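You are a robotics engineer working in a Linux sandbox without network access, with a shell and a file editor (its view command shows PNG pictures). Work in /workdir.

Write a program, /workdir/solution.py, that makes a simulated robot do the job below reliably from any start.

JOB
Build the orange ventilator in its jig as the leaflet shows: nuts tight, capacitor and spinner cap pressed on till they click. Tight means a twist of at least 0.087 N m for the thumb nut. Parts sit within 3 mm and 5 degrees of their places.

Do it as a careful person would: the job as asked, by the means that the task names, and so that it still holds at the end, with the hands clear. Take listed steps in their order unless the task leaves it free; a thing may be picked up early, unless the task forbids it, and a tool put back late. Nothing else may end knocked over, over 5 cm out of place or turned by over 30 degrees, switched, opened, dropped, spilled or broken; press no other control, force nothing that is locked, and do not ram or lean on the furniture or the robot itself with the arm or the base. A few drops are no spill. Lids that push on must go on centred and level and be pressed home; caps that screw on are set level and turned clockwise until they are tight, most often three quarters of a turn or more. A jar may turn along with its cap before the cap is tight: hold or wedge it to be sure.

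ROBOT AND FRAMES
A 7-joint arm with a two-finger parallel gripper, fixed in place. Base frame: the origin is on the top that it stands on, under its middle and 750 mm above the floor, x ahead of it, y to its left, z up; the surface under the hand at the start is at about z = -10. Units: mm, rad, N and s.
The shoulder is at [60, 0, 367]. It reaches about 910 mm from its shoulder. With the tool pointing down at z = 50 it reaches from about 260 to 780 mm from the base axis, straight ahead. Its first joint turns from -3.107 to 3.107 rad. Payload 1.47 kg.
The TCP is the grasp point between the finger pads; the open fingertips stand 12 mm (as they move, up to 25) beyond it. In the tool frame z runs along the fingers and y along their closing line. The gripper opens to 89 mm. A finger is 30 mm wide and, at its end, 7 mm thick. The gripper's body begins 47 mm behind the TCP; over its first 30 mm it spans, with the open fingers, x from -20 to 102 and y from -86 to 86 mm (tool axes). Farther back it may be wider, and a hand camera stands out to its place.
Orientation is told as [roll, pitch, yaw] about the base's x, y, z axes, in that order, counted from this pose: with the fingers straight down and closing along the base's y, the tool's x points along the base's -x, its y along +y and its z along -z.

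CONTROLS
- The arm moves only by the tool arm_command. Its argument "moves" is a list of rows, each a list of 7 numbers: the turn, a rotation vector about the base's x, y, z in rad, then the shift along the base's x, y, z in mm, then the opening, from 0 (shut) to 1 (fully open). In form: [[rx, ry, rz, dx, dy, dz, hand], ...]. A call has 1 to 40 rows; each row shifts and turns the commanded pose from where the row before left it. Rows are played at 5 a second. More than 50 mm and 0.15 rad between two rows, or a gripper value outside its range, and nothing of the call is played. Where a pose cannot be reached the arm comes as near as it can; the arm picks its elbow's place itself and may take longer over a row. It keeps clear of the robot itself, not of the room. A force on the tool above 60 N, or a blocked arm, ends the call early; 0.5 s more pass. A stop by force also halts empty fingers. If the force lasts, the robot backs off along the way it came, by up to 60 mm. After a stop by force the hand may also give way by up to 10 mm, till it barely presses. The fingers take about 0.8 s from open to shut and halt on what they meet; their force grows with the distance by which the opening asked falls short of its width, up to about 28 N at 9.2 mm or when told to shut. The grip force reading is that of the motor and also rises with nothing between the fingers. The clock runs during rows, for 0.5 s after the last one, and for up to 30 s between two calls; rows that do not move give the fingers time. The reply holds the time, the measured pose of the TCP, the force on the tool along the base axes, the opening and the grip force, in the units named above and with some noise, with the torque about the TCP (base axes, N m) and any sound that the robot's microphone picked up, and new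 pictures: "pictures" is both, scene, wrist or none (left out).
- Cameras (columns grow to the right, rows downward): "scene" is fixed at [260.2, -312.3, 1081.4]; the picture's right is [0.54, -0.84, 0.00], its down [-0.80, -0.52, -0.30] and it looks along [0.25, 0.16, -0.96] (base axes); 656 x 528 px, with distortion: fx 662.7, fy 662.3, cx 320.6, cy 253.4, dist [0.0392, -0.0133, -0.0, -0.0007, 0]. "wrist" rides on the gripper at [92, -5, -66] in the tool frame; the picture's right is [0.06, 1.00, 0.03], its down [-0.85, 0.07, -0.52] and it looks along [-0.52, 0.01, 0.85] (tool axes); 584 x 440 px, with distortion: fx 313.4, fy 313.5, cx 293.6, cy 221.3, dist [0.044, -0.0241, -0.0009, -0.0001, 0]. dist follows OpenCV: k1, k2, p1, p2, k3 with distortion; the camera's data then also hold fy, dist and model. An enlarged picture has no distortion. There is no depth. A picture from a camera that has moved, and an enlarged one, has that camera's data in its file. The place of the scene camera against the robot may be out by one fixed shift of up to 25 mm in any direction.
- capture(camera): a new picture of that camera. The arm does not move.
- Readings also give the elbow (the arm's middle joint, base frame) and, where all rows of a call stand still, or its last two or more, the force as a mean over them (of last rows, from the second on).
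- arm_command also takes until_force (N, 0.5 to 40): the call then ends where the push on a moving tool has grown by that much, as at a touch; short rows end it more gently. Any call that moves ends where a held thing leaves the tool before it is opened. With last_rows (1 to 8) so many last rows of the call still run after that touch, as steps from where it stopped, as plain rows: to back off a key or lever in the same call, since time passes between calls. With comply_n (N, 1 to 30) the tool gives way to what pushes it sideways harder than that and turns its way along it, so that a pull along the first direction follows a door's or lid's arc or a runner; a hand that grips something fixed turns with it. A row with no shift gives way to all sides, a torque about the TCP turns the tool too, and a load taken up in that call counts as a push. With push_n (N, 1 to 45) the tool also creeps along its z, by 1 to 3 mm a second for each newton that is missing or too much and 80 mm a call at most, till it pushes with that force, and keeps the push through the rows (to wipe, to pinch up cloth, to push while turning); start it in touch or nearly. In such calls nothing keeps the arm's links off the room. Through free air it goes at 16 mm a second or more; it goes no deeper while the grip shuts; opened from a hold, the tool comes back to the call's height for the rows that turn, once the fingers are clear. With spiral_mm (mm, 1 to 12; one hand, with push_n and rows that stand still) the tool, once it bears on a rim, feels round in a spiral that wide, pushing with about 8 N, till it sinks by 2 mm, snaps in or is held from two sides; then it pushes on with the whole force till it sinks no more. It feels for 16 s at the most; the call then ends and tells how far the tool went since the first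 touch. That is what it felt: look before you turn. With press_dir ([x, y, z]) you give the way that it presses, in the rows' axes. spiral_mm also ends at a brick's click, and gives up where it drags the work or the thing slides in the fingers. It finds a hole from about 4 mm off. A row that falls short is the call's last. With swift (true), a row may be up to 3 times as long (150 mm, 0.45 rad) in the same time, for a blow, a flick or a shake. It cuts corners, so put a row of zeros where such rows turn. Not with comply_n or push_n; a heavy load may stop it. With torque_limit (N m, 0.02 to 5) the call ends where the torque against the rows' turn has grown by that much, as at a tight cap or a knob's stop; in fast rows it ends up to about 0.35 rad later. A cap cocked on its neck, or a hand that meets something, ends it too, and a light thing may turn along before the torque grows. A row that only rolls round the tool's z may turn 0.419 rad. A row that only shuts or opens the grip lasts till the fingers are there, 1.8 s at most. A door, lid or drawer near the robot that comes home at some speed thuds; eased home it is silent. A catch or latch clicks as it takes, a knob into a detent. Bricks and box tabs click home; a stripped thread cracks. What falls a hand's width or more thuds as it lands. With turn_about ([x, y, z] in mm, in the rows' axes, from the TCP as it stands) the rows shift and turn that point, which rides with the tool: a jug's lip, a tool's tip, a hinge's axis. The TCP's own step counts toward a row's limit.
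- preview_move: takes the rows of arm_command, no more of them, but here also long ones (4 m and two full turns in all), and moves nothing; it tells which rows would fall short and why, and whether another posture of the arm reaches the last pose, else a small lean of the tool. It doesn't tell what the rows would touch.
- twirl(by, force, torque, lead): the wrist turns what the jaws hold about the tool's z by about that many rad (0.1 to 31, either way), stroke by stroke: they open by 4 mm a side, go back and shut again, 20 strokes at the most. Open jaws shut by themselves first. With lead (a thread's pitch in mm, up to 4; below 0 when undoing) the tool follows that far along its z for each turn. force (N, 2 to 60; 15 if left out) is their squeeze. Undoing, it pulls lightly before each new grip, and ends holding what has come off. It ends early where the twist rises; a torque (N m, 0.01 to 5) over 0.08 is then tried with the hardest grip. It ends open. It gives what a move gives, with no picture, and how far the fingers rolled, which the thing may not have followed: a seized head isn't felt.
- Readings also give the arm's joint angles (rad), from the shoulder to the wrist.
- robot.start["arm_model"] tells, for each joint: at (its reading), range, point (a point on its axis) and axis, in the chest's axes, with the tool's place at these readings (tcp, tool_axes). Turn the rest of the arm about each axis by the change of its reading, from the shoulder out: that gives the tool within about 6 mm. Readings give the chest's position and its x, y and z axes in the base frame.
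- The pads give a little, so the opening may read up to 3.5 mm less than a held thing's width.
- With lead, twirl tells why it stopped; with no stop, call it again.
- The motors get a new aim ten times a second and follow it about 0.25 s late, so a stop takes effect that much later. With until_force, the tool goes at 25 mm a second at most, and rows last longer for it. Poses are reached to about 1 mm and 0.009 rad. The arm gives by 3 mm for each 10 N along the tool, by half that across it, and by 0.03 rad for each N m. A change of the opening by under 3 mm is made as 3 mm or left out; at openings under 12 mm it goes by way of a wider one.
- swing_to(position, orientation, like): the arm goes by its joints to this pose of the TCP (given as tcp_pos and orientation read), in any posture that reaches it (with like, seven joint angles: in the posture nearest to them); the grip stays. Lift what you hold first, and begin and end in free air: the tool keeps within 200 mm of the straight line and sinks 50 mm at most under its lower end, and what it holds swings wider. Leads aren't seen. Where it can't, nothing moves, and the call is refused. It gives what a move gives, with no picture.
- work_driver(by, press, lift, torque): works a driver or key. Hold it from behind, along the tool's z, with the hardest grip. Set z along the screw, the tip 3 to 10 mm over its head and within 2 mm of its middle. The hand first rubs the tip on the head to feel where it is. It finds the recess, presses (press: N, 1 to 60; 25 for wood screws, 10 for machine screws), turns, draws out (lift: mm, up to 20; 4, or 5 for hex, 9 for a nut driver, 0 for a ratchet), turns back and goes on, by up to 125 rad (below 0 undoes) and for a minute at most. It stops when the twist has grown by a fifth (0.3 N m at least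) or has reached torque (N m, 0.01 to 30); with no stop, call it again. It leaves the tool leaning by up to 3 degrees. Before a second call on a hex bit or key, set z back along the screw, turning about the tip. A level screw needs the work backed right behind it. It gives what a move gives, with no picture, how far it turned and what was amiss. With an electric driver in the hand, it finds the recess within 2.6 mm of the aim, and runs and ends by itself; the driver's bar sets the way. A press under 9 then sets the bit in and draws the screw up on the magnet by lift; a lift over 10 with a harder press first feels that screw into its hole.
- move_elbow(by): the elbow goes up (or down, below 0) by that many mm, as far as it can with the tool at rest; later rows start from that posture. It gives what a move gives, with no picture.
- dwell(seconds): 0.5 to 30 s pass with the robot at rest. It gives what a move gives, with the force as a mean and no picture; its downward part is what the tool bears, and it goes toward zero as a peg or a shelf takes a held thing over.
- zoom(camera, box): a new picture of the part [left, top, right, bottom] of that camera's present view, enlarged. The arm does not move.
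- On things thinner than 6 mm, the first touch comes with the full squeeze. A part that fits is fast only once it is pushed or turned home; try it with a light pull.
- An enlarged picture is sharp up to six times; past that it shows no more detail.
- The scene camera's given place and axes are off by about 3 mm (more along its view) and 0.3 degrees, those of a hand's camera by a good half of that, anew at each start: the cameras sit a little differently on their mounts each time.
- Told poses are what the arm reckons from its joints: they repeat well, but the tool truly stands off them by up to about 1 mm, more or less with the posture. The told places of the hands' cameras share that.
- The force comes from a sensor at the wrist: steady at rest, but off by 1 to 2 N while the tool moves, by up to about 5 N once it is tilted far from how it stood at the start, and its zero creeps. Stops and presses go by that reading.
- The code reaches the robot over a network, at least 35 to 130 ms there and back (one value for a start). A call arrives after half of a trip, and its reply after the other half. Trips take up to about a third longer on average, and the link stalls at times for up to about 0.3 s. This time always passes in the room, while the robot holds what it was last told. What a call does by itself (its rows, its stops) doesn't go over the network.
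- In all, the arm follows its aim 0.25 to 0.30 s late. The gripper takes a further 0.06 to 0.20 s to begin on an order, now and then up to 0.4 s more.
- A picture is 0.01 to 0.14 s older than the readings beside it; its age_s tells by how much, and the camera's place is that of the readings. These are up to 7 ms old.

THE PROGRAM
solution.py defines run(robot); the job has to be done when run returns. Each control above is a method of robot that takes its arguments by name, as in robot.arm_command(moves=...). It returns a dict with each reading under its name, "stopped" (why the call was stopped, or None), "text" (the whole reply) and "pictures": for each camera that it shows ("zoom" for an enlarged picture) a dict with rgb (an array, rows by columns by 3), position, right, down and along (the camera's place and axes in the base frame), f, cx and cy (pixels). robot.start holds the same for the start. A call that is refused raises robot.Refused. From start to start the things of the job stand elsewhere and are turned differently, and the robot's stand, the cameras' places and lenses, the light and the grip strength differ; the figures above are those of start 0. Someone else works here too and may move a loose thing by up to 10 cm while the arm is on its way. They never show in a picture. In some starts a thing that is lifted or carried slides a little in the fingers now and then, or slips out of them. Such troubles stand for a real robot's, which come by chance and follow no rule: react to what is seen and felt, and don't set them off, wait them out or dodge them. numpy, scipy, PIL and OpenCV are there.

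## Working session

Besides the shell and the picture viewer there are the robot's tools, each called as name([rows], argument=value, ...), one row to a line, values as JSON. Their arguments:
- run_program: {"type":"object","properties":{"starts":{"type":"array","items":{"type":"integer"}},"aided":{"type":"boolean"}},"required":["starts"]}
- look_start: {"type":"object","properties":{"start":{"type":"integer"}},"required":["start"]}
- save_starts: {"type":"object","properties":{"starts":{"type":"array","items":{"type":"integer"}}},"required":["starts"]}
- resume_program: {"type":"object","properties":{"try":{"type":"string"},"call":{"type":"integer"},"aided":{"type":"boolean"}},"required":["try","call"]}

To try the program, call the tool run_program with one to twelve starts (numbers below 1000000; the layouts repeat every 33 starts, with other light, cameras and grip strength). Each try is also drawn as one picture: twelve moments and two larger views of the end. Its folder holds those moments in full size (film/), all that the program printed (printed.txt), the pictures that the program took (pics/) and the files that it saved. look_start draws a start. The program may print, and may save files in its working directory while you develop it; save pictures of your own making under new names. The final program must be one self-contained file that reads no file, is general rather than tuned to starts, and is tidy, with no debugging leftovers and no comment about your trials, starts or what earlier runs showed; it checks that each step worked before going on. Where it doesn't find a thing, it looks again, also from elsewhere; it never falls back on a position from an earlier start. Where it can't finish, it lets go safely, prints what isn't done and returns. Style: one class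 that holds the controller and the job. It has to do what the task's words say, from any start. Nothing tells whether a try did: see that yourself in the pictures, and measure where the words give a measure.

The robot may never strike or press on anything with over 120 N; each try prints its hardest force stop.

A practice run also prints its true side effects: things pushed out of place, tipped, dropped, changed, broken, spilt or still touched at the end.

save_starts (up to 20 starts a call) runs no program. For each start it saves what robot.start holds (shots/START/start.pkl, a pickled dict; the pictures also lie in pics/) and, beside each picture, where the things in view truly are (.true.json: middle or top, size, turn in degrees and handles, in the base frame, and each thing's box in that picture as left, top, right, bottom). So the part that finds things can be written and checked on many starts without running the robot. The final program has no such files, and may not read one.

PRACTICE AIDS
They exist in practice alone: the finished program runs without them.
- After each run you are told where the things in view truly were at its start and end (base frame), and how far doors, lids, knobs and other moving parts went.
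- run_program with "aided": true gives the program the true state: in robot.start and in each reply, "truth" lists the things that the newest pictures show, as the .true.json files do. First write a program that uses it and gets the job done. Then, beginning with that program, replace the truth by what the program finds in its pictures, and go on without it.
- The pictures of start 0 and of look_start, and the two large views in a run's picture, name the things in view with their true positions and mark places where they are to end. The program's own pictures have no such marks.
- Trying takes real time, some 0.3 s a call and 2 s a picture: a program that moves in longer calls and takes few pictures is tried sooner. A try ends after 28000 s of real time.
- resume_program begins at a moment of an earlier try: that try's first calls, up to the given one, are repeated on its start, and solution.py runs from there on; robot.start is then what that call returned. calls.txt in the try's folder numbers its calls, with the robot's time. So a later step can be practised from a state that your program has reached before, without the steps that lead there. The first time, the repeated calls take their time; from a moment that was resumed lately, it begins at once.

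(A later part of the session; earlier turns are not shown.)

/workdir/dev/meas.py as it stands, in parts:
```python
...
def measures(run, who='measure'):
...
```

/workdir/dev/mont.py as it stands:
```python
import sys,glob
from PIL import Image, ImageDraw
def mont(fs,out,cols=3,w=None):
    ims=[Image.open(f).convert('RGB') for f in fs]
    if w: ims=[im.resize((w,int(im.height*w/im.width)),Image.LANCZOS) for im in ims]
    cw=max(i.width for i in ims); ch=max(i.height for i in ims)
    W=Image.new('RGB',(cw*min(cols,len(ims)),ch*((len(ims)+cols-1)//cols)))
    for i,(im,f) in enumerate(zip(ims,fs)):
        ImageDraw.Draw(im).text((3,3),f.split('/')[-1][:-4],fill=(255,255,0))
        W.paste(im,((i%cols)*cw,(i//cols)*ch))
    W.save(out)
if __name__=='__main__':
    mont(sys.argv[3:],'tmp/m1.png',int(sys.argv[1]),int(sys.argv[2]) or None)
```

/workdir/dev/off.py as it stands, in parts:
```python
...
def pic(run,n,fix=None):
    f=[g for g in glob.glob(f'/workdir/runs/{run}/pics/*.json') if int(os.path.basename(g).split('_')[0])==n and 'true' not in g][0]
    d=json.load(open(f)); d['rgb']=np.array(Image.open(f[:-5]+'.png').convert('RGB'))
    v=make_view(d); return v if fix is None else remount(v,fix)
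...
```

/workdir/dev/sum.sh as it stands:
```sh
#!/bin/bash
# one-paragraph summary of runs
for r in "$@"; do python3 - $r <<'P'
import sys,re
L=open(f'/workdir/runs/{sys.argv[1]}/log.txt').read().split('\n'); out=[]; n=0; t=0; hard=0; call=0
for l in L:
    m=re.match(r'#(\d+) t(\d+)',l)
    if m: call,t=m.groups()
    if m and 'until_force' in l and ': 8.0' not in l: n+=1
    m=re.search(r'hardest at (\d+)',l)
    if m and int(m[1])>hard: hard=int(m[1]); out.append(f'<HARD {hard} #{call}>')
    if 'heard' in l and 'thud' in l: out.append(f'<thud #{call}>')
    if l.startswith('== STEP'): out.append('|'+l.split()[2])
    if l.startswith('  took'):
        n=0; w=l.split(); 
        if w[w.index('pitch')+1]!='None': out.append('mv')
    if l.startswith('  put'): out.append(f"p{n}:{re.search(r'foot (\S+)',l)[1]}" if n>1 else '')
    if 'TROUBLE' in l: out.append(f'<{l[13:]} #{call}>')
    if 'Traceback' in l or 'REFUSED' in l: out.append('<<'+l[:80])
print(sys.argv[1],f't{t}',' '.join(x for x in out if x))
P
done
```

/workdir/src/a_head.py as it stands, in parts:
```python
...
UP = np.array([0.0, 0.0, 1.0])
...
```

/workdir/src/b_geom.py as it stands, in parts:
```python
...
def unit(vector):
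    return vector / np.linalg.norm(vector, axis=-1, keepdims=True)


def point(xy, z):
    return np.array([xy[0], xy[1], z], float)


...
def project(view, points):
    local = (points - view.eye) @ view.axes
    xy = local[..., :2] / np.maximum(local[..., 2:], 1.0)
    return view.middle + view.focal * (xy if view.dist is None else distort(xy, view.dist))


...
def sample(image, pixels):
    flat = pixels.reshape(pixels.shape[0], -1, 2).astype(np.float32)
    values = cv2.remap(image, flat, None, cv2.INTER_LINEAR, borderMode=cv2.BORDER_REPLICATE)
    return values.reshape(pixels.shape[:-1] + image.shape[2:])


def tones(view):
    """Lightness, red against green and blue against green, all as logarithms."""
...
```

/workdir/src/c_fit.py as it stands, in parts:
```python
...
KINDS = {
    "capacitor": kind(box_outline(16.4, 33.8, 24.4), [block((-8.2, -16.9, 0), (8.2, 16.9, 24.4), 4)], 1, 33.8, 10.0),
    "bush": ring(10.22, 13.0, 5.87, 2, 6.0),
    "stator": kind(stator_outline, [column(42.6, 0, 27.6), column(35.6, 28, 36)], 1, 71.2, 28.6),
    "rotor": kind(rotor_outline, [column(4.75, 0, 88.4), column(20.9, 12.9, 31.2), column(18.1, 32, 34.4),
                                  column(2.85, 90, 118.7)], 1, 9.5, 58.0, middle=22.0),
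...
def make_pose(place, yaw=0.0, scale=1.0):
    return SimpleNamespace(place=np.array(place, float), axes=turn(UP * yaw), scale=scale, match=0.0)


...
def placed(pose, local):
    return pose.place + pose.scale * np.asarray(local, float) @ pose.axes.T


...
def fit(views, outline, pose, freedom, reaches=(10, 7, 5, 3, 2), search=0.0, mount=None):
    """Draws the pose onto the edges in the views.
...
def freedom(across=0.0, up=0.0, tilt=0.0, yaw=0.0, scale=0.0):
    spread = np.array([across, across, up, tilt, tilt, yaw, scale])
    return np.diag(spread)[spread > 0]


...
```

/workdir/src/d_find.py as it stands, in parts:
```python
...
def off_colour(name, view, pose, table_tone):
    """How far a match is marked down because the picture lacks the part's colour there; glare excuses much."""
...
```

run_program(starts=[17,19,0,8,9,35], aided=true)

```text
start 17: the program ran to its end; ended at 1815 s after 721 calls; force stops 0; side effects: none; picture: runs/049_start17/film.png
truly, at the start (base frame, mm): bronze bush middle [515.0, 53.0, 5.0], turned -176.0 degrees; bronze bush middle [396.0, 96.0, 5.0], turned -6.0 degrees; wound stator middle [293.0, 290.0, 17.0], turned 115.0 degrees; motor rotor middle [272.0, 129.0, 60.0], turned -155.0 degrees; nylon spacer middle [554.0, 205.0, 4.0], turned 130.0 degrees; front shell middle [323.0, 400.0, 22.0], turned -29.0 degrees; black grommet middle [611.0, 227.0, 3.0], turned -53.0 degrees; black grommet middle [340.0, 180.0, 3.0], turned -174.0 degrees; black grommet middle [603.0, 167.0, 3.0], turned 8.0 degrees; black grommet middle [693.0, 126.0, 3.0], turned 122.0 degrees; fan impeller middle [662.0, 344.0, 9.0], turned 0.0 degrees; thumb nut middle [631.0, 145.0, 5.0], turned 99.0 degrees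; thumb nut middle [439.0, 150.0, 5.0], turned 179.0 degrees; thumb nut middle [506.0, 131.0, 5.0], turned 170.0 degrees; thumb nut middle [165.0, 303.0, 5.0], turned 79.0 degrees; run capacitor middle [60.0, 283.0, 7.0], turned 33.0 degrees
truly, at the end (base frame, mm): wound stator middle [452.0, 297.0, 46.0], turned 68.0 degrees; front shell middle [452.0, 296.0, 74.0], turned -90.0 degrees; black grommet middle [490.0, 257.0, 89.0], turned -54.0 degrees; fan impeller middle [454.0, 290.0, 124.0], turned -13.0 degrees; thumb nut middle [490.0, 257.0, 100.0], turned 73.0 degrees; run capacitor middle [451.0, 236.0, 44.0], turned 180.0 degrees; spinner cap middle [452.0, 296.0, 147.0], turned 102.0 degrees; rear shell middle [451.0, 285.0, 58.0], turned 0.0 degrees; leaflet middle [495.0, 588.0, 127.0], turned 1.0 degrees; ring choke middle [799.0, 251.0, 6.0], turned 20.0 degrees
Trying again: the capacitor slipped out of the fingers.
Trying again: the capacitor is not where it was.
Trying again: the capacitor slipped out of the fingers.
The ventilator is built.

start 19: the program ran to its end; ended at 1442 s after 618 calls; force stops 0; side effects: none; picture: runs/049_start19/film.png
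truly, at the start (base frame, mm): bronze bush middle [668.0, 21.0, 5.0], turned -18.0 degrees; bronze bush middle [492.0, 35.0, 5.0], turned -133.0 degrees; wound stator middle [374.0, 220.0, 17.0], turned -16.0 degrees; motor rotor middle [192.0, 316.0, 60.0], turned -170.0 degrees; nylon spacer middle [390.0, 38.0, 4.0], turned 0.0 degrees; front shell middle [230.0, 166.0, 22.0], turned 56.0 degrees; black grommet middle [448.0, 309.0, 3.0], turned 77.0 degrees; black grommet middle [642.0, 123.0, 3.0], turned -71.0 degrees; black grommet middle [567.0, 299.0, 3.0], turned 141.0 degrees; black grommet middle [563.0, 139.0, 3.0], turned 55.0 degrees; fan impeller middle [783.0, 275.0, 9.0], turned 168.0 degrees; thumb nut middle [320.0, 358.0, 5.0], turned 74.0 degrees; thumb nut middle [457.0, 75.0, 5.0], turned -7.0 degrees; thumb nut middle [594.0, -16.0, 5.0], turned 125.0 degrees; thumb nut middle [481.0, 358.0, 5.0], turned 139.0 degrees; run capacitor middle [374.0, 300.0, 7.0], turned 26.0 degrees
truly, at the end (base frame, mm): wound stator middle [485.0, 223.0, 46.0], turned -82.0 degrees; front shell middle [485.0, 223.0, 74.0], turned -7.0 degrees; black grommet middle [442.0, 189.0, 89.0], turned 0.0 degrees; black grommet middle [519.0, 180.0, 89.0], turned -78.0 degrees; black grommet middle [527.0, 257.0, 89.0], turned 105.0 degrees; fan impeller middle [482.0, 229.0, 123.0], turned 173.0 degrees; thumb nut middle [442.0, 189.0, 100.0], turned 9.0 degrees; thumb nut middle [527.0, 257.0, 100.0], turned 165.0 degrees; thumb nut middle [451.0, 265.0, 100.0], turned 170.0 degrees; run capacitor middle [478.0, 164.0, 44.0], turned -7.0 degrees; spinner cap middle [485.0, 223.0, 146.0], turned -71.0 degrees; rear shell middle [483.0, 213.0, 58.0], turned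 -7.0 degrees; leaflet middle [517.0, 515.0, 127.0], turned -6.0 degrees
Trying again: the grommet slipped out of the fingers.
The ventilator is built.

start 0: the program ran to its end; ended at 2111 s after 1117 calls; force stops 0; side effects: none; picture: runs/049_start0/film.png
truly, at the start (base frame, mm): bronze bush middle [294.0, 6.0, -3.0], turned 50.0 degrees; bronze bush middle [681.0, -26.0, -3.0], turned 5.0 degrees; wound stator middle [475.0, 120.0, 8.0], turned 86.0 degrees; motor rotor middle [261.0, -202.0, 50.0], turned -95.0 degrees; nylon spacer middle [652.0, -394.0, -4.0], turned 11.0 degrees; front shell middle [354.0, 224.0, 13.0], turned -21.0 degrees; black grommet middle [579.0, -163.0, -5.0], turned -67.0 degrees; black grommet middle [545.0, -299.0, -5.0], turned -1.0 degrees; black grommet middle [354.0, 6.0, -5.0], turned 175.0 degrees; black grommet middle [722.0, -329.0, -5.0], turned -127.0 degrees; fan impeller middle [719.0, -179.0, 1.0], turned 163.0 degrees; thumb nut middle [532.0, -201.0, -4.0], turned 122.0 degrees; thumb nut middle [426.0, 39.0, -4.0], turned 177.0 degrees; thumb nut middle [644.0, -461.0, -4.0], turned -41.0 degrees; thumb nut middle [388.0, -72.0, -4.0], turned 114.0 degrees; run capacitor middle [396.0, -21.0, -1.0], turned -69.0 degrees
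truly, at the end (base frame, mm): motor rotor middle [517.0, -91.0, 73.0], turned -58.0 degrees; front shell middle [518.0, -91.0, 64.0], turned -129.0 degrees; black grommet middle [570.0, -85.0, 79.0], turned 29.0 degrees; black grommet middle [523.0, -144.0, 79.0], turned -12.0 degrees; black grommet middle [464.0, -97.0, 79.0], turned 46.0 degrees; black grommet middle [511.0, -38.0, 79.0], turned -31.0 degrees; fan impeller middle [719.0, -179.0, 1.0], turned 163.0 degrees; thumb nut middle [363.0, -292.0, -4.0], turned 39.0 degrees; thumb nut middle [523.0, -144.0, 90.0], turned -84.0 degrees; thumb nut middle [511.0, -38.0, 90.0], turned -166.0 degrees; thumb nut middle [570.0, -85.0, 90.0], turned -31.0 degrees; run capacitor middle [481.0, -136.0, 35.0], turned 141.0 degrees; spinner cap middle [508.0, -317.0, 1.0], turned 16.0 degrees; rear shell middle [511.0, -99.0, 48.0], turned -39.0 degrees; leaflet middle [701.0, 137.0, 118.0], turned -39.0 degrees; ring choke middle [753.0, -363.0, -3.0], turned -90.0 degrees
Trying again: the capacitor slipped out of the fingers.
Trying again: the spacer is not where it was.
Trying again: the nut slipped out of the fingers.
Trying again: the nut is not where it was.
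Trying again: the nut is not where it was.
Trying again: the nut is not where it was.
Trying again: the nut is not where it was.
Trying again: the nut is not where it was.
Stopped: no nut was found. Not done: nut, impeller, cap.

start 8: the program ran to its end; ended at 1506 s after 596 calls; force stops 0; side effects: none; picture: runs/049_start8/film.png
truly, at the start (base frame, mm): bronze bush middle [389.0, 134.0, 0.0], turned -103.0 degrees; bronze bush middle [648.0, 105.0, 0.0], turned -39.0 degrees; wound stator middle [358.0, 209.0, 11.0], turned -16.0 degrees; motor rotor middle [272.0, 409.0, 8.0], turned -8.0 degrees; nylon spacer middle [220.0, 180.0, -1.0], turned 128.0 degrees; front shell middle [389.0, 330.0, 17.0], turned -5.0 degrees; black grommet middle [811.0, 37.0, -2.0], turned 148.0 degrees; black grommet middle [516.0, 65.0, -2.0], turned 165.0 degrees; black grommet middle [599.0, 211.0, -2.0], turned -156.0 degrees; black grommet middle [623.0, -28.0, -2.0], turned -173.0 degrees; fan impeller middle [752.0, 269.0, 3.0], turned -14.0 degrees; thumb nut middle [717.0, -1.0, -1.0], turned -20.0 degrees; thumb nut middle [681.0, 93.0, -1.0], turned 163.0 degrees; thumb nut middle [649.0, 142.0, -1.0], turned 1.0 degrees; thumb nut middle [279.0, 56.0, -1.0], turned 28.0 degrees; run capacitor middle [457.0, 81.0, 2.0], turned -1.0 degrees
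truly, at the end (base frame, mm): wound stator middle [516.0, 208.0, 41.0], turned 39.0 degrees; front shell middle [517.0, 207.0, 69.0], turned -96.0 degrees; black grommet middle [559.0, 242.0, 84.0], turned -173.0 degrees; black grommet middle [552.0, 164.0, 84.0], turned -68.0 degrees; black grommet middle [474.0, 172.0, 84.0], turned -118.0 degrees; fan impeller middle [513.0, 202.0, 119.0], turned -66.0 degrees; thumb nut middle [474.0, 172.0, 95.0], turned 135.0 degrees; thumb nut middle [560.0, 241.0, 96.0], turned -32.0 degrees; thumb nut middle [482.0, 250.0, 96.0], turned -165.0 degrees; run capacitor middle [511.0, 147.0, 39.0], turned 174.0 degrees; spinner cap middle [517.0, 207.0, 142.0], turned 167.0 degrees; rear shell middle [516.0, 196.0, 53.0], turned -6.0 degrees; leaflet middle [546.0, 500.0, 134.0], turned -6.0 degrees; ring choke middle [874.0, 95.0, 0.0], turned 24.0 degrees
Trying again: the grommet is not where it was.
The ventilator is built.

start 9: the program ran to its end; ended at 1609 s after 599 calls; force stops 0; side effects: none; picture: runs/049_start9/film.png
truly, at the start (base frame, mm): bronze bush middle [357.0, -142.0, -2.0], turned 43.0 degrees; bronze bush middle [414.0, -279.0, -2.0], turned 53.0 degrees; wound stator middle [415.0, -20.0, 10.0], turned 120.0 degrees; motor rotor middle [262.0, 37.0, 51.0], turned 71.0 degrees; nylon spacer middle [443.0, -333.0, -3.0], turned 61.0 degrees; front shell middle [480.0, 86.0, 15.0], turned -41.0 degrees; black grommet middle [391.0, -187.0, -4.0], turned -66.0 degrees; black grommet middle [575.0, -90.0, -4.0], turned 71.0 degrees; black grommet middle [351.0, -108.0, -4.0], turned -121.0 degrees; black grommet middle [412.0, -226.0, -4.0], turned -133.0 degrees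; fan impeller middle [712.0, -279.0, 2.0], turned -37.0 degrees; thumb nut middle [284.0, -161.0, -2.0], turned 152.0 degrees; thumb nut middle [348.0, -347.0, -2.0], turned 44.0 degrees; thumb nut middle [641.0, -433.0, -2.0], turned 67.0 degrees; thumb nut middle [507.0, -421.0, -2.0], turned -21.0 degrees; run capacitor middle [598.0, -29.0, 0.0], turned 73.0 degrees
truly, at the end (base frame, mm): wound stator middle [485.0, -119.0, 38.0], turned 128.0 degrees; front shell middle [485.0, -118.0, 65.0], turned -142.0 degrees; black grommet middle [432.0, -112.0, 80.0], turned -37.0 degrees; black grommet middle [538.0, -123.0, 80.0], turned 80.0 degrees; black grommet middle [491.0, -65.0, 80.0], turned 13.0 degrees; fan impeller middle [490.0, -123.0, 114.0], turned 10.0 degrees; thumb nut middle [432.0, -112.0, 91.0], turned -78.0 degrees; thumb nut middle [538.0, -124.0, 91.0], turned -115.0 degrees; thumb nut middle [491.0, -65.0, 91.0], turned 130.0 degrees; run capacitor middle [439.0, -154.0, 36.0], turned 128.0 degrees; spinner cap middle [485.0, -118.0, 136.0], turned -146.0 degrees; rear shell middle [477.0, -124.0, 50.0], turned -52.0 degrees; leaflet middle [716.0, 63.0, 123.0], turned -52.0 degrees; ring choke middle [689.0, -445.0, -1.0], turned -23.0 degrees
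Trying again: the impeller slipped out of the fingers.
The ventilator is built.

start 35: the program ran to its end; ended at 1743 s after 700 calls; force stops 0; side effects: none; picture: runs/049_start35/film.png
truly, at the start (base frame, mm): bronze bush middle [419.0, 142.0, 2.0], turned 30.0 degrees; bronze bush middle [473.0, -285.0, 2.0], turned -134.0 degrees; wound stator middle [351.0, 33.0, 13.0], turned -66.0 degrees; motor rotor middle [241.0, -191.0, 55.0], turned 177.0 degrees; nylon spacer middle [624.0, 3.0, 1.0], turned -154.0 degrees; front shell middle [477.0, 55.0, 19.0], turned -37.0 degrees; black grommet middle [571.0, -283.0, 0.0], turned -66.0 degrees; black grommet middle [526.0, 0.0, 0.0], turned -2.0 degrees; black grommet middle [313.0, -170.0, 0.0], turned 86.0 degrees; black grommet middle [398.0, -127.0, 0.0], turned 65.0 degrees; fan impeller middle [648.0, -179.0, 6.0], turned 41.0 degrees; thumb nut middle [422.0, -335.0, 1.0], turned 1.0 degrees; thumb nut middle [526.0, -283.0, 1.0], turned -122.0 degrees; thumb nut middle [728.0, -311.0, 1.0], turned -117.0 degrees; thumb nut middle [349.0, -190.0, 1.0], turned 13.0 degrees; run capacitor middle [467.0, -426.0, 4.0], turned 176.0 degrees
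truly, at the end (base frame, mm): front shell middle [493.0, -94.0, 69.0], turned -46.0 degrees; black grommet middle [546.0, -94.0, 84.0], turned 111.0 degrees; black grommet middle [440.0, -92.0, 84.0], turned 83.0 degrees; fan impeller middle [495.0, -88.0, 118.0], turned 135.0 degrees; thumb nut middle [547.0, -95.0, 95.0], turned -153.0 degrees; thumb nut middle [494.0, -40.0, 95.0], turned 117.0 degrees; thumb nut middle [440.0, -93.0, 95.0], turned -160.0 degrees; run capacitor middle [451.0, -134.0, 40.0], turned 134.0 degrees; spinner cap middle [493.0, -94.0, 140.0], turned 94.0 degrees; rear shell middle [486.0, -101.0, 53.0], turned -46.0 degrees; leaflet middle [704.0, 111.0, 124.0], turned -46.0 degrees; ring choke middle [732.0, -363.0, 2.0], turned -64.0 degrees; cooling fan middle [832.0, -267.0, 9.0], turned -100.0 degrees
Trying again: the stator is not where it was.
Trying again: the nut slipped out of the fingers.
Trying again: the nut slipped out of the fingers.
The ventilator is built.
```

```bash
cd /workdir && dev/sum.sh 049_start{17,19,0,8,9,35}; sed -n '/nut slipped/,$p' runs/049_start0/log.txt | grep -E "measure|> nut|TROUBLE" | cut -c1-170 | head -24; grep -B4 "nut slipped" runs/049_start0/log.txt | cut -c1-200
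```

```text
049_start17 t1815 |0 mv mv <thud #95> <the capacitor slipped out of the fingers #95> |0 mv mv <the capacitor is not where it was #147> |0 mv <thud #170> <the capacitor slipped out of the fingers #170> |0 mv mv |1 |2 |3 |4 |5 |6 p2:50.3 |7 |8 |9 |10 |11 |12 |13 |14 p3:98.1 |15 |16
049_start19 t1442 |0 mv mv |1 |2 |3 |4 |5 |6 p2:50.6 |7 mv <the grommet slipped out of the fingers #293> |7 |8 |9 mv |10 p2:83.3 |11 |12 |13 p2:96.6 |14 |15 |16
049_start0 t2111 |0 mv <thud #80> <the capacitor slipped out of the fingers #80> |0 mv |1 |2 |3 |4 <the spacer is not where it was #216> |4 mv |5 |6 p2:50.2 |7 |8 |9 mv |10 p2:83.5 |11 mv <thud #455> <the nut slipped out of the fingers #455> |11 |12 |13 mv |14 <the nut is not where it was #651> |14 mv <the nut is not where it was #789> |14 mv <the nut is not where it was #827> |14 mv <the nut is not where it was #865> |14 mv <the nut is not where it was #964> |14 <no nut was found #1102>
049_start8 t1506 |0 mv |1 |2 |3 mv |4 |5 |6 p2:50.4 |7 |8 mv |9 <the grommet is not where it was #338> |9 |10 mv |11 |12 |13 p2:97.3 |14 |15 |16
049_start9 t1609 |0 mv mv |1 |2 |3 |4 |5 |6 p2:50.0 |7 |8 mv p2:83.1 |9 |10 p2:83.0 |11 |12 mv p4:96.6 |13 p2:97.5 |14 |15 <the impeller slipped out of the fingers #508> |15 |16
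049_start35 t1743 |0 mv mv |1 |2 <the stator is not where it was #168> |2 <<#181 swing_to REFUSED it found no way there; nothing moved mv |3 |4 |5 |6 p2:50.6 |7 |8 |9 mv p2:83.5 |10 mv |11 |12 |13 mv <the nut slipped out of the fingers #520> |13 <the nut slipped out of the fingers #535> |13 |14 |15 <<#593 swing_to REFUSED it found no way there; nothing moved |16
  !! TROUBLE the nut slipped out of the fingers
  f68 measure nut m0.90 at [425.8   38.97 -10.07] moved [1.22 1.12 0.  ] turn [ 0.  0. -0.] s0.998 true-est [0.2 0.  0. ] tilt 0 foot -10.0
  f73 measure nut m0.83 at [387.84 -72.2  -10.07] moved [0.82 0.3  0.  ] turn [0. 0. 0.] s1.003 true-est [ 0.2  0.2 -0. ] tilt 0 foot -10.0
  f78 measure nut m0.83 at [ 643.71 -460.68  -10.07] moved [ 1.26 -1.49  0.  ] turn [0. 0. 0.] s0.997 true-est [ 0.3 -0.3  0. ] tilt 0 foot -10.0
  f82 measure nut m0.87 at [ 378.46 -350.78  -10.07] moved [-0.35  0.23  0.  ] turn [ 0.  0. -0.] s0.993 true-est [-0.5 -0.2  0. ] tilt 0 foot -10.0
  id size 13 at [ 752.67 -361.5 ] -> nut 0.60
  f87 measure nut m0.48 at [ 750.15 -366.26  -10.07] moved [ 7.79 -0.27  0.  ] turn [0. 0. 0.] s0.991 true-est [-275.1  114.3    0.1] tilt 180 foot -10.0
  f88 measure nut m0.43 at [ 749.21 -365.56  -10.07] moved [-0.94  0.69  0.  ] turn [0. 0. 0.] s0.991 true-est [-274.2  113.6    0.1] tilt 180 foot -10.0
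  !! TROUBLE the nut is not where it was
  id size 3 at [ 471.15 -258.44] -> nut 0.88
  f89 measure nut m0.77 at [ 471.59 -253.68  -10.07] moved [-3.84 -0.24  0.  ] turn [0. 0. 0.] s0.978 true-est [3.4 1.7 0.1] tilt 180 foot -10.0
  f91 measure nut m0.66 at [ 474.49 -251.85    1.81] moved [ 0.26  0.15 -0.  ] turn [-0.  0. -0.] s1.000 true-est [ 0.5 -0.2  0.3] tilt 180 foot -10.0
  f95 measure nut m0.75 at [ 368.13 -293.21    1.99] moved [2.64 0.92 0.  ] turn [-0.  0.  0.] s0.979 
  !! TROUBLE the nut is not where it was
  id size 9 at [ 365.5  -294.14] -> nut 0.78
  f96 measure nut m0.77 at [ 367.1  -293.39    2.14] moved [ 1.84  0.28 12.21] turn [ -3. 180.  -0.] s1.004 
  f98 measure nut m0.79 at [ 367.32 -293.34    2.14] moved [0.22 0.06 0.  ] turn [-0. -0.  0.] s1.004 
  f102 measure nut m0.74 at [ 364.57 -292.75    2.  ] moved [0.63 0.13 0.  ] turn [-0.  0. -0.] s0.994 true-est [-0.6 -1.2  0. ] tilt 180 foot -10.0
  !! TROUBLE the nut is not where it was
  id size 9 at [ 361.13 -293.19] -> nut 0.70
  f103 measure nut m0.73 at [ 365.   -294.61  -10.07] moved [ 3.01 -1.62  0.  ] turn [0. 0. 0.] s0.979 true-est [-1.   0.6  0.1] tilt 180 foot -10.0
  f105 measure nut m0.77 at [ 363.44 -292.89    1.82] moved [-0.12  0.18 -0.  ] turn [0.  0.  1.4] s1.005 true-est [ 0.6 -1.1  0.3] tilt 180 foot -10.0
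  f109 measure nut m0.71 at [ 364.69 -292.21    2.11] moved [0.75 0.67 0.  ] turn [0. 0. 0.] s0.996 true-est [-0.7 -0.8 -0.1] tilt 180 foot -10.0
  !! TROUBLE the nut is not where it was
#453 t692 arm_c2  p[361.9, -208.1, 33.5] e[0.2,0.0,-0.7] r[-2,1,-2] F[0.8, 0.1, 0.9] gap16.3 gf27.7 q3=-0.0 
  took nut off -120 lean 0.00 tips 3.5 pitch None gap 16.3 held [ 0.95 -0.28 29.27]
#454 t693 arm_c1  p[361.3, -207.6, 57.2] e[-0.6,0.5,0.4] r[-2,1,-2] F[0.3, 0.5, 0.4] gap16.3 gf27.8 q3=-0.1 
#455 t695 arm_c5  p[519.8, -143.4, 171.6] e[0.1,-0.2,-0.4] r[2,5,-4] F[0.1, 0.2, 0.4] gap0.0 gf22.8 q3=-0.0 heard: thud | stopped in row 5: the held thing left the tool; the commanded pose is now the 
  !! TROUBLE the nut slipped out of the fingers
```

```bash
cd /workdir && python3 dev/mont.py 6 250 runs/049_start0/f0{89,90,91,92,93,94,95,96,97,98,99}.jpg runs/049_start0/f10{0,1,2,3,4,5,9}.jpg;  sed -n '/  f89 /,/^#830/p' runs/049_start0/log.txt | grep -vE "^#" | cut -c1-170
```

```text
  f89 measure nut m0.77 at [ 471.59 -253.68  -10.07] moved [-3.84 -0.24  0.  ] turn [0. 0. 0.] s0.978 true-est [3.4 1.7 0.1] tilt 180 foot -10.0
  f90 read_collar nut m0.75 at [ 474.23 -252.      1.81] moved [2.65 1.68 0.  ] turn [0. 0. 0.] s0.997 true-est [ 0.8 -0.   0.2] tilt 180 foot -10.0
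  f91 measure nut m0.66 at [ 474.49 -251.85    1.81] moved [ 0.26  0.15 -0.  ] turn [-0.  0. -0.] s1.000 true-est [ 0.5 -0.2  0.3] tilt 180 foot -10.0
  f92 read_collar nut m0.69 at [ 471.95 -253.36  -10.35] moved [-2.54 -1.51  0.  ] turn [0. 0. 0.] s0.980 true-est [3.1 1.4 0.4] tilt 180 foot -10.0
  f93 take nut m0.55 at [ 474.09 -252.18    1.81] moved [-0.41 -0.33  0.  ] turn [-0. -0.  0.] s0.993 true-est [0.9 0.2 0.2] tilt 180 foot -10.0
  took nut off 120 lean 0.17 tips 2.8 pitch 3.1415926535897927 gap 16.0 held [-11.65  -0.01  20.95]
  f94 check_load nut m0.67 at [ 366.07 -294.07   20.82] moved [ 0.07 -0.02  0.71] turn [-0.1  0.1  0. ] s0.993 true-est [1.  0.1 0.2] tilt 180 foot 9.0
  f95 measure nut m0.75 at [ 368.13 -293.21    1.99] moved [2.64 0.92 0.  ] turn [-0.  0.  0.] s0.979 
  !! TROUBLE the nut is not where it was
== STEP 14 nut
  id size 7 at [ 365.19 -291.32] -> None 0.00
  id size 9 at [ 365.5  -294.14] -> nut 0.78
  f96 measure nut m0.77 at [ 367.1  -293.39    2.14] moved [ 1.84  0.28 12.21] turn [ -3. 180.  -0.] s1.004 
  f97 read_collar nut m0.76 at [ 368.38 -294.66  -10.06] moved [ 1.28 -1.26  0.  ] turn [0. 0. 0.] s0.975 
  f98 measure nut m0.79 at [ 367.32 -293.34    2.14] moved [0.22 0.06 0.  ] turn [-0. -0.  0.] s1.004 
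  f99 read_collar nut m0.75 at [ 368.59 -294.64  -10.06] moved [ 1.28 -1.3   0.  ] turn [0. 0. 0.] s0.977 
  f100 take nut m0.61 at [ 367.65 -294.08    2.14] moved [ 0.34 -0.74  0.  ] turn [0. 0. 0.] s0.994 true-est [-0.7  0.1 -0.1] tilt 180 foot -10.0
  took nut off -135 lean 0.00 tips 2.8 pitch 3.141592653589793 gap 17.3 held [ 0.42 -0.01 16.86]
  f101 check_load nut m0.61 at [ 364.02 -292.76   20.12] moved [-0.03  0.03  0.17] turn [-0.  -0.1  0. ] s0.982 true-est [-1.  -0.2 -0.2] tilt 179 foot 8.0
  f102 measure nut m0.74 at [ 364.57 -292.75    2.  ] moved [0.63 0.13 0.  ] turn [-0.  0. -0.] s0.994 true-est [-0.6 -1.2  0. ] tilt 180 foot -10.0
  !! TROUBLE the nut is not where it was
== STEP 14 nut
```

View /workdir/tmp/m1.png

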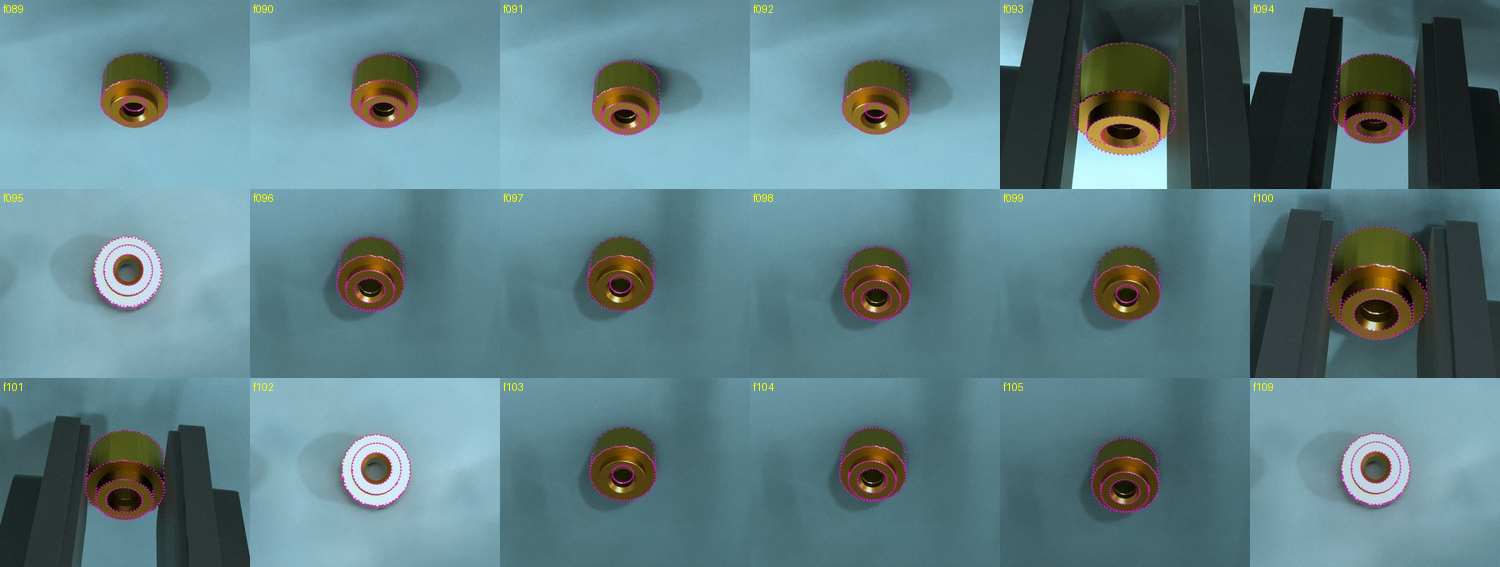

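```bash
cd /workdir && sed -n '/^def tones/,/^def level_grid/p' src/b_geom.py; cat > tmp/c6.py <<'E'
exec(open('/workdir/dev/off.py').read())
exec(open('/workdir/dev/meas.py').read().split("if __name__")[0].split('\n',1)[1])
for r in measures('049_start0'):
  if r['f'] in (87,88,91,95,102,109):
    v=pic(r['run'],r['k'],r['fix']); p=fit([v],KINDS['nut'].outline,make_pose(point(r['place'],r['table'])),freedom(across=3),search=6); part=KINDS['nut']
    px=project(v, placed(p, 0.85 * part.points + 0.15 * part.middle * UP)); tone = sample(tones(v), px)
    print(r['f'],np.percentile(tone[:, 0], 75), r['tt'], np.median(tone[:, 1]), np.percentile(tone[:, 2], 25), off_colour('nut',v,p,r['tt']), unit(v.eye-p.place)[2], np.median(tones(v)[...,0]))
E
python3 tmp/c6.py
```

```text
def tones(view):
    """Lightness, red against green and blue against green, all as logarithms."""
    if view.tones is None:
        smooth = cv2.GaussianBlur(view.rgb.astype(np.float32), (0, 0), 0.8)
        red, green, blue = np.moveaxis(np.log(smooth + 12), -1, 0)
        view.tones = np.dstack([(red + green + blue) / 3, red - green, blue - green])
    return view.tones


def level_grid(centre, half, step):
87 4.8123674 [ 5.18 -0.2   0.08] 0.5560793 -0.38178262 0.4082379841804505 0.9804147117490881 4.9346113
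88 4.8253 [ 5.18 -0.2   0.08] 0.5687595 -0.36812493 0.44627850294113164 0.9694675768080698 4.906415
91 4.451536 [ 5.18 -0.2   0.08] 0.18124366 -0.97913843 0.0 0.7148296594970006 5.0933905
95 5.451017 [ 5.18 -0.2   0.08] -0.10519557 -0.030105583 0.5 0.9950321438764856 5.157119
102 5.4925447 [ 5.18 -0.2   0.08] -0.108660445 -0.014880648 0.5 0.9958155664490864 5.1953907
109 5.4017954 [ 5.18 -0.2   0.08] -0.10971298 -0.008635951 0.5 0.9958514875687965 5.1047487
```

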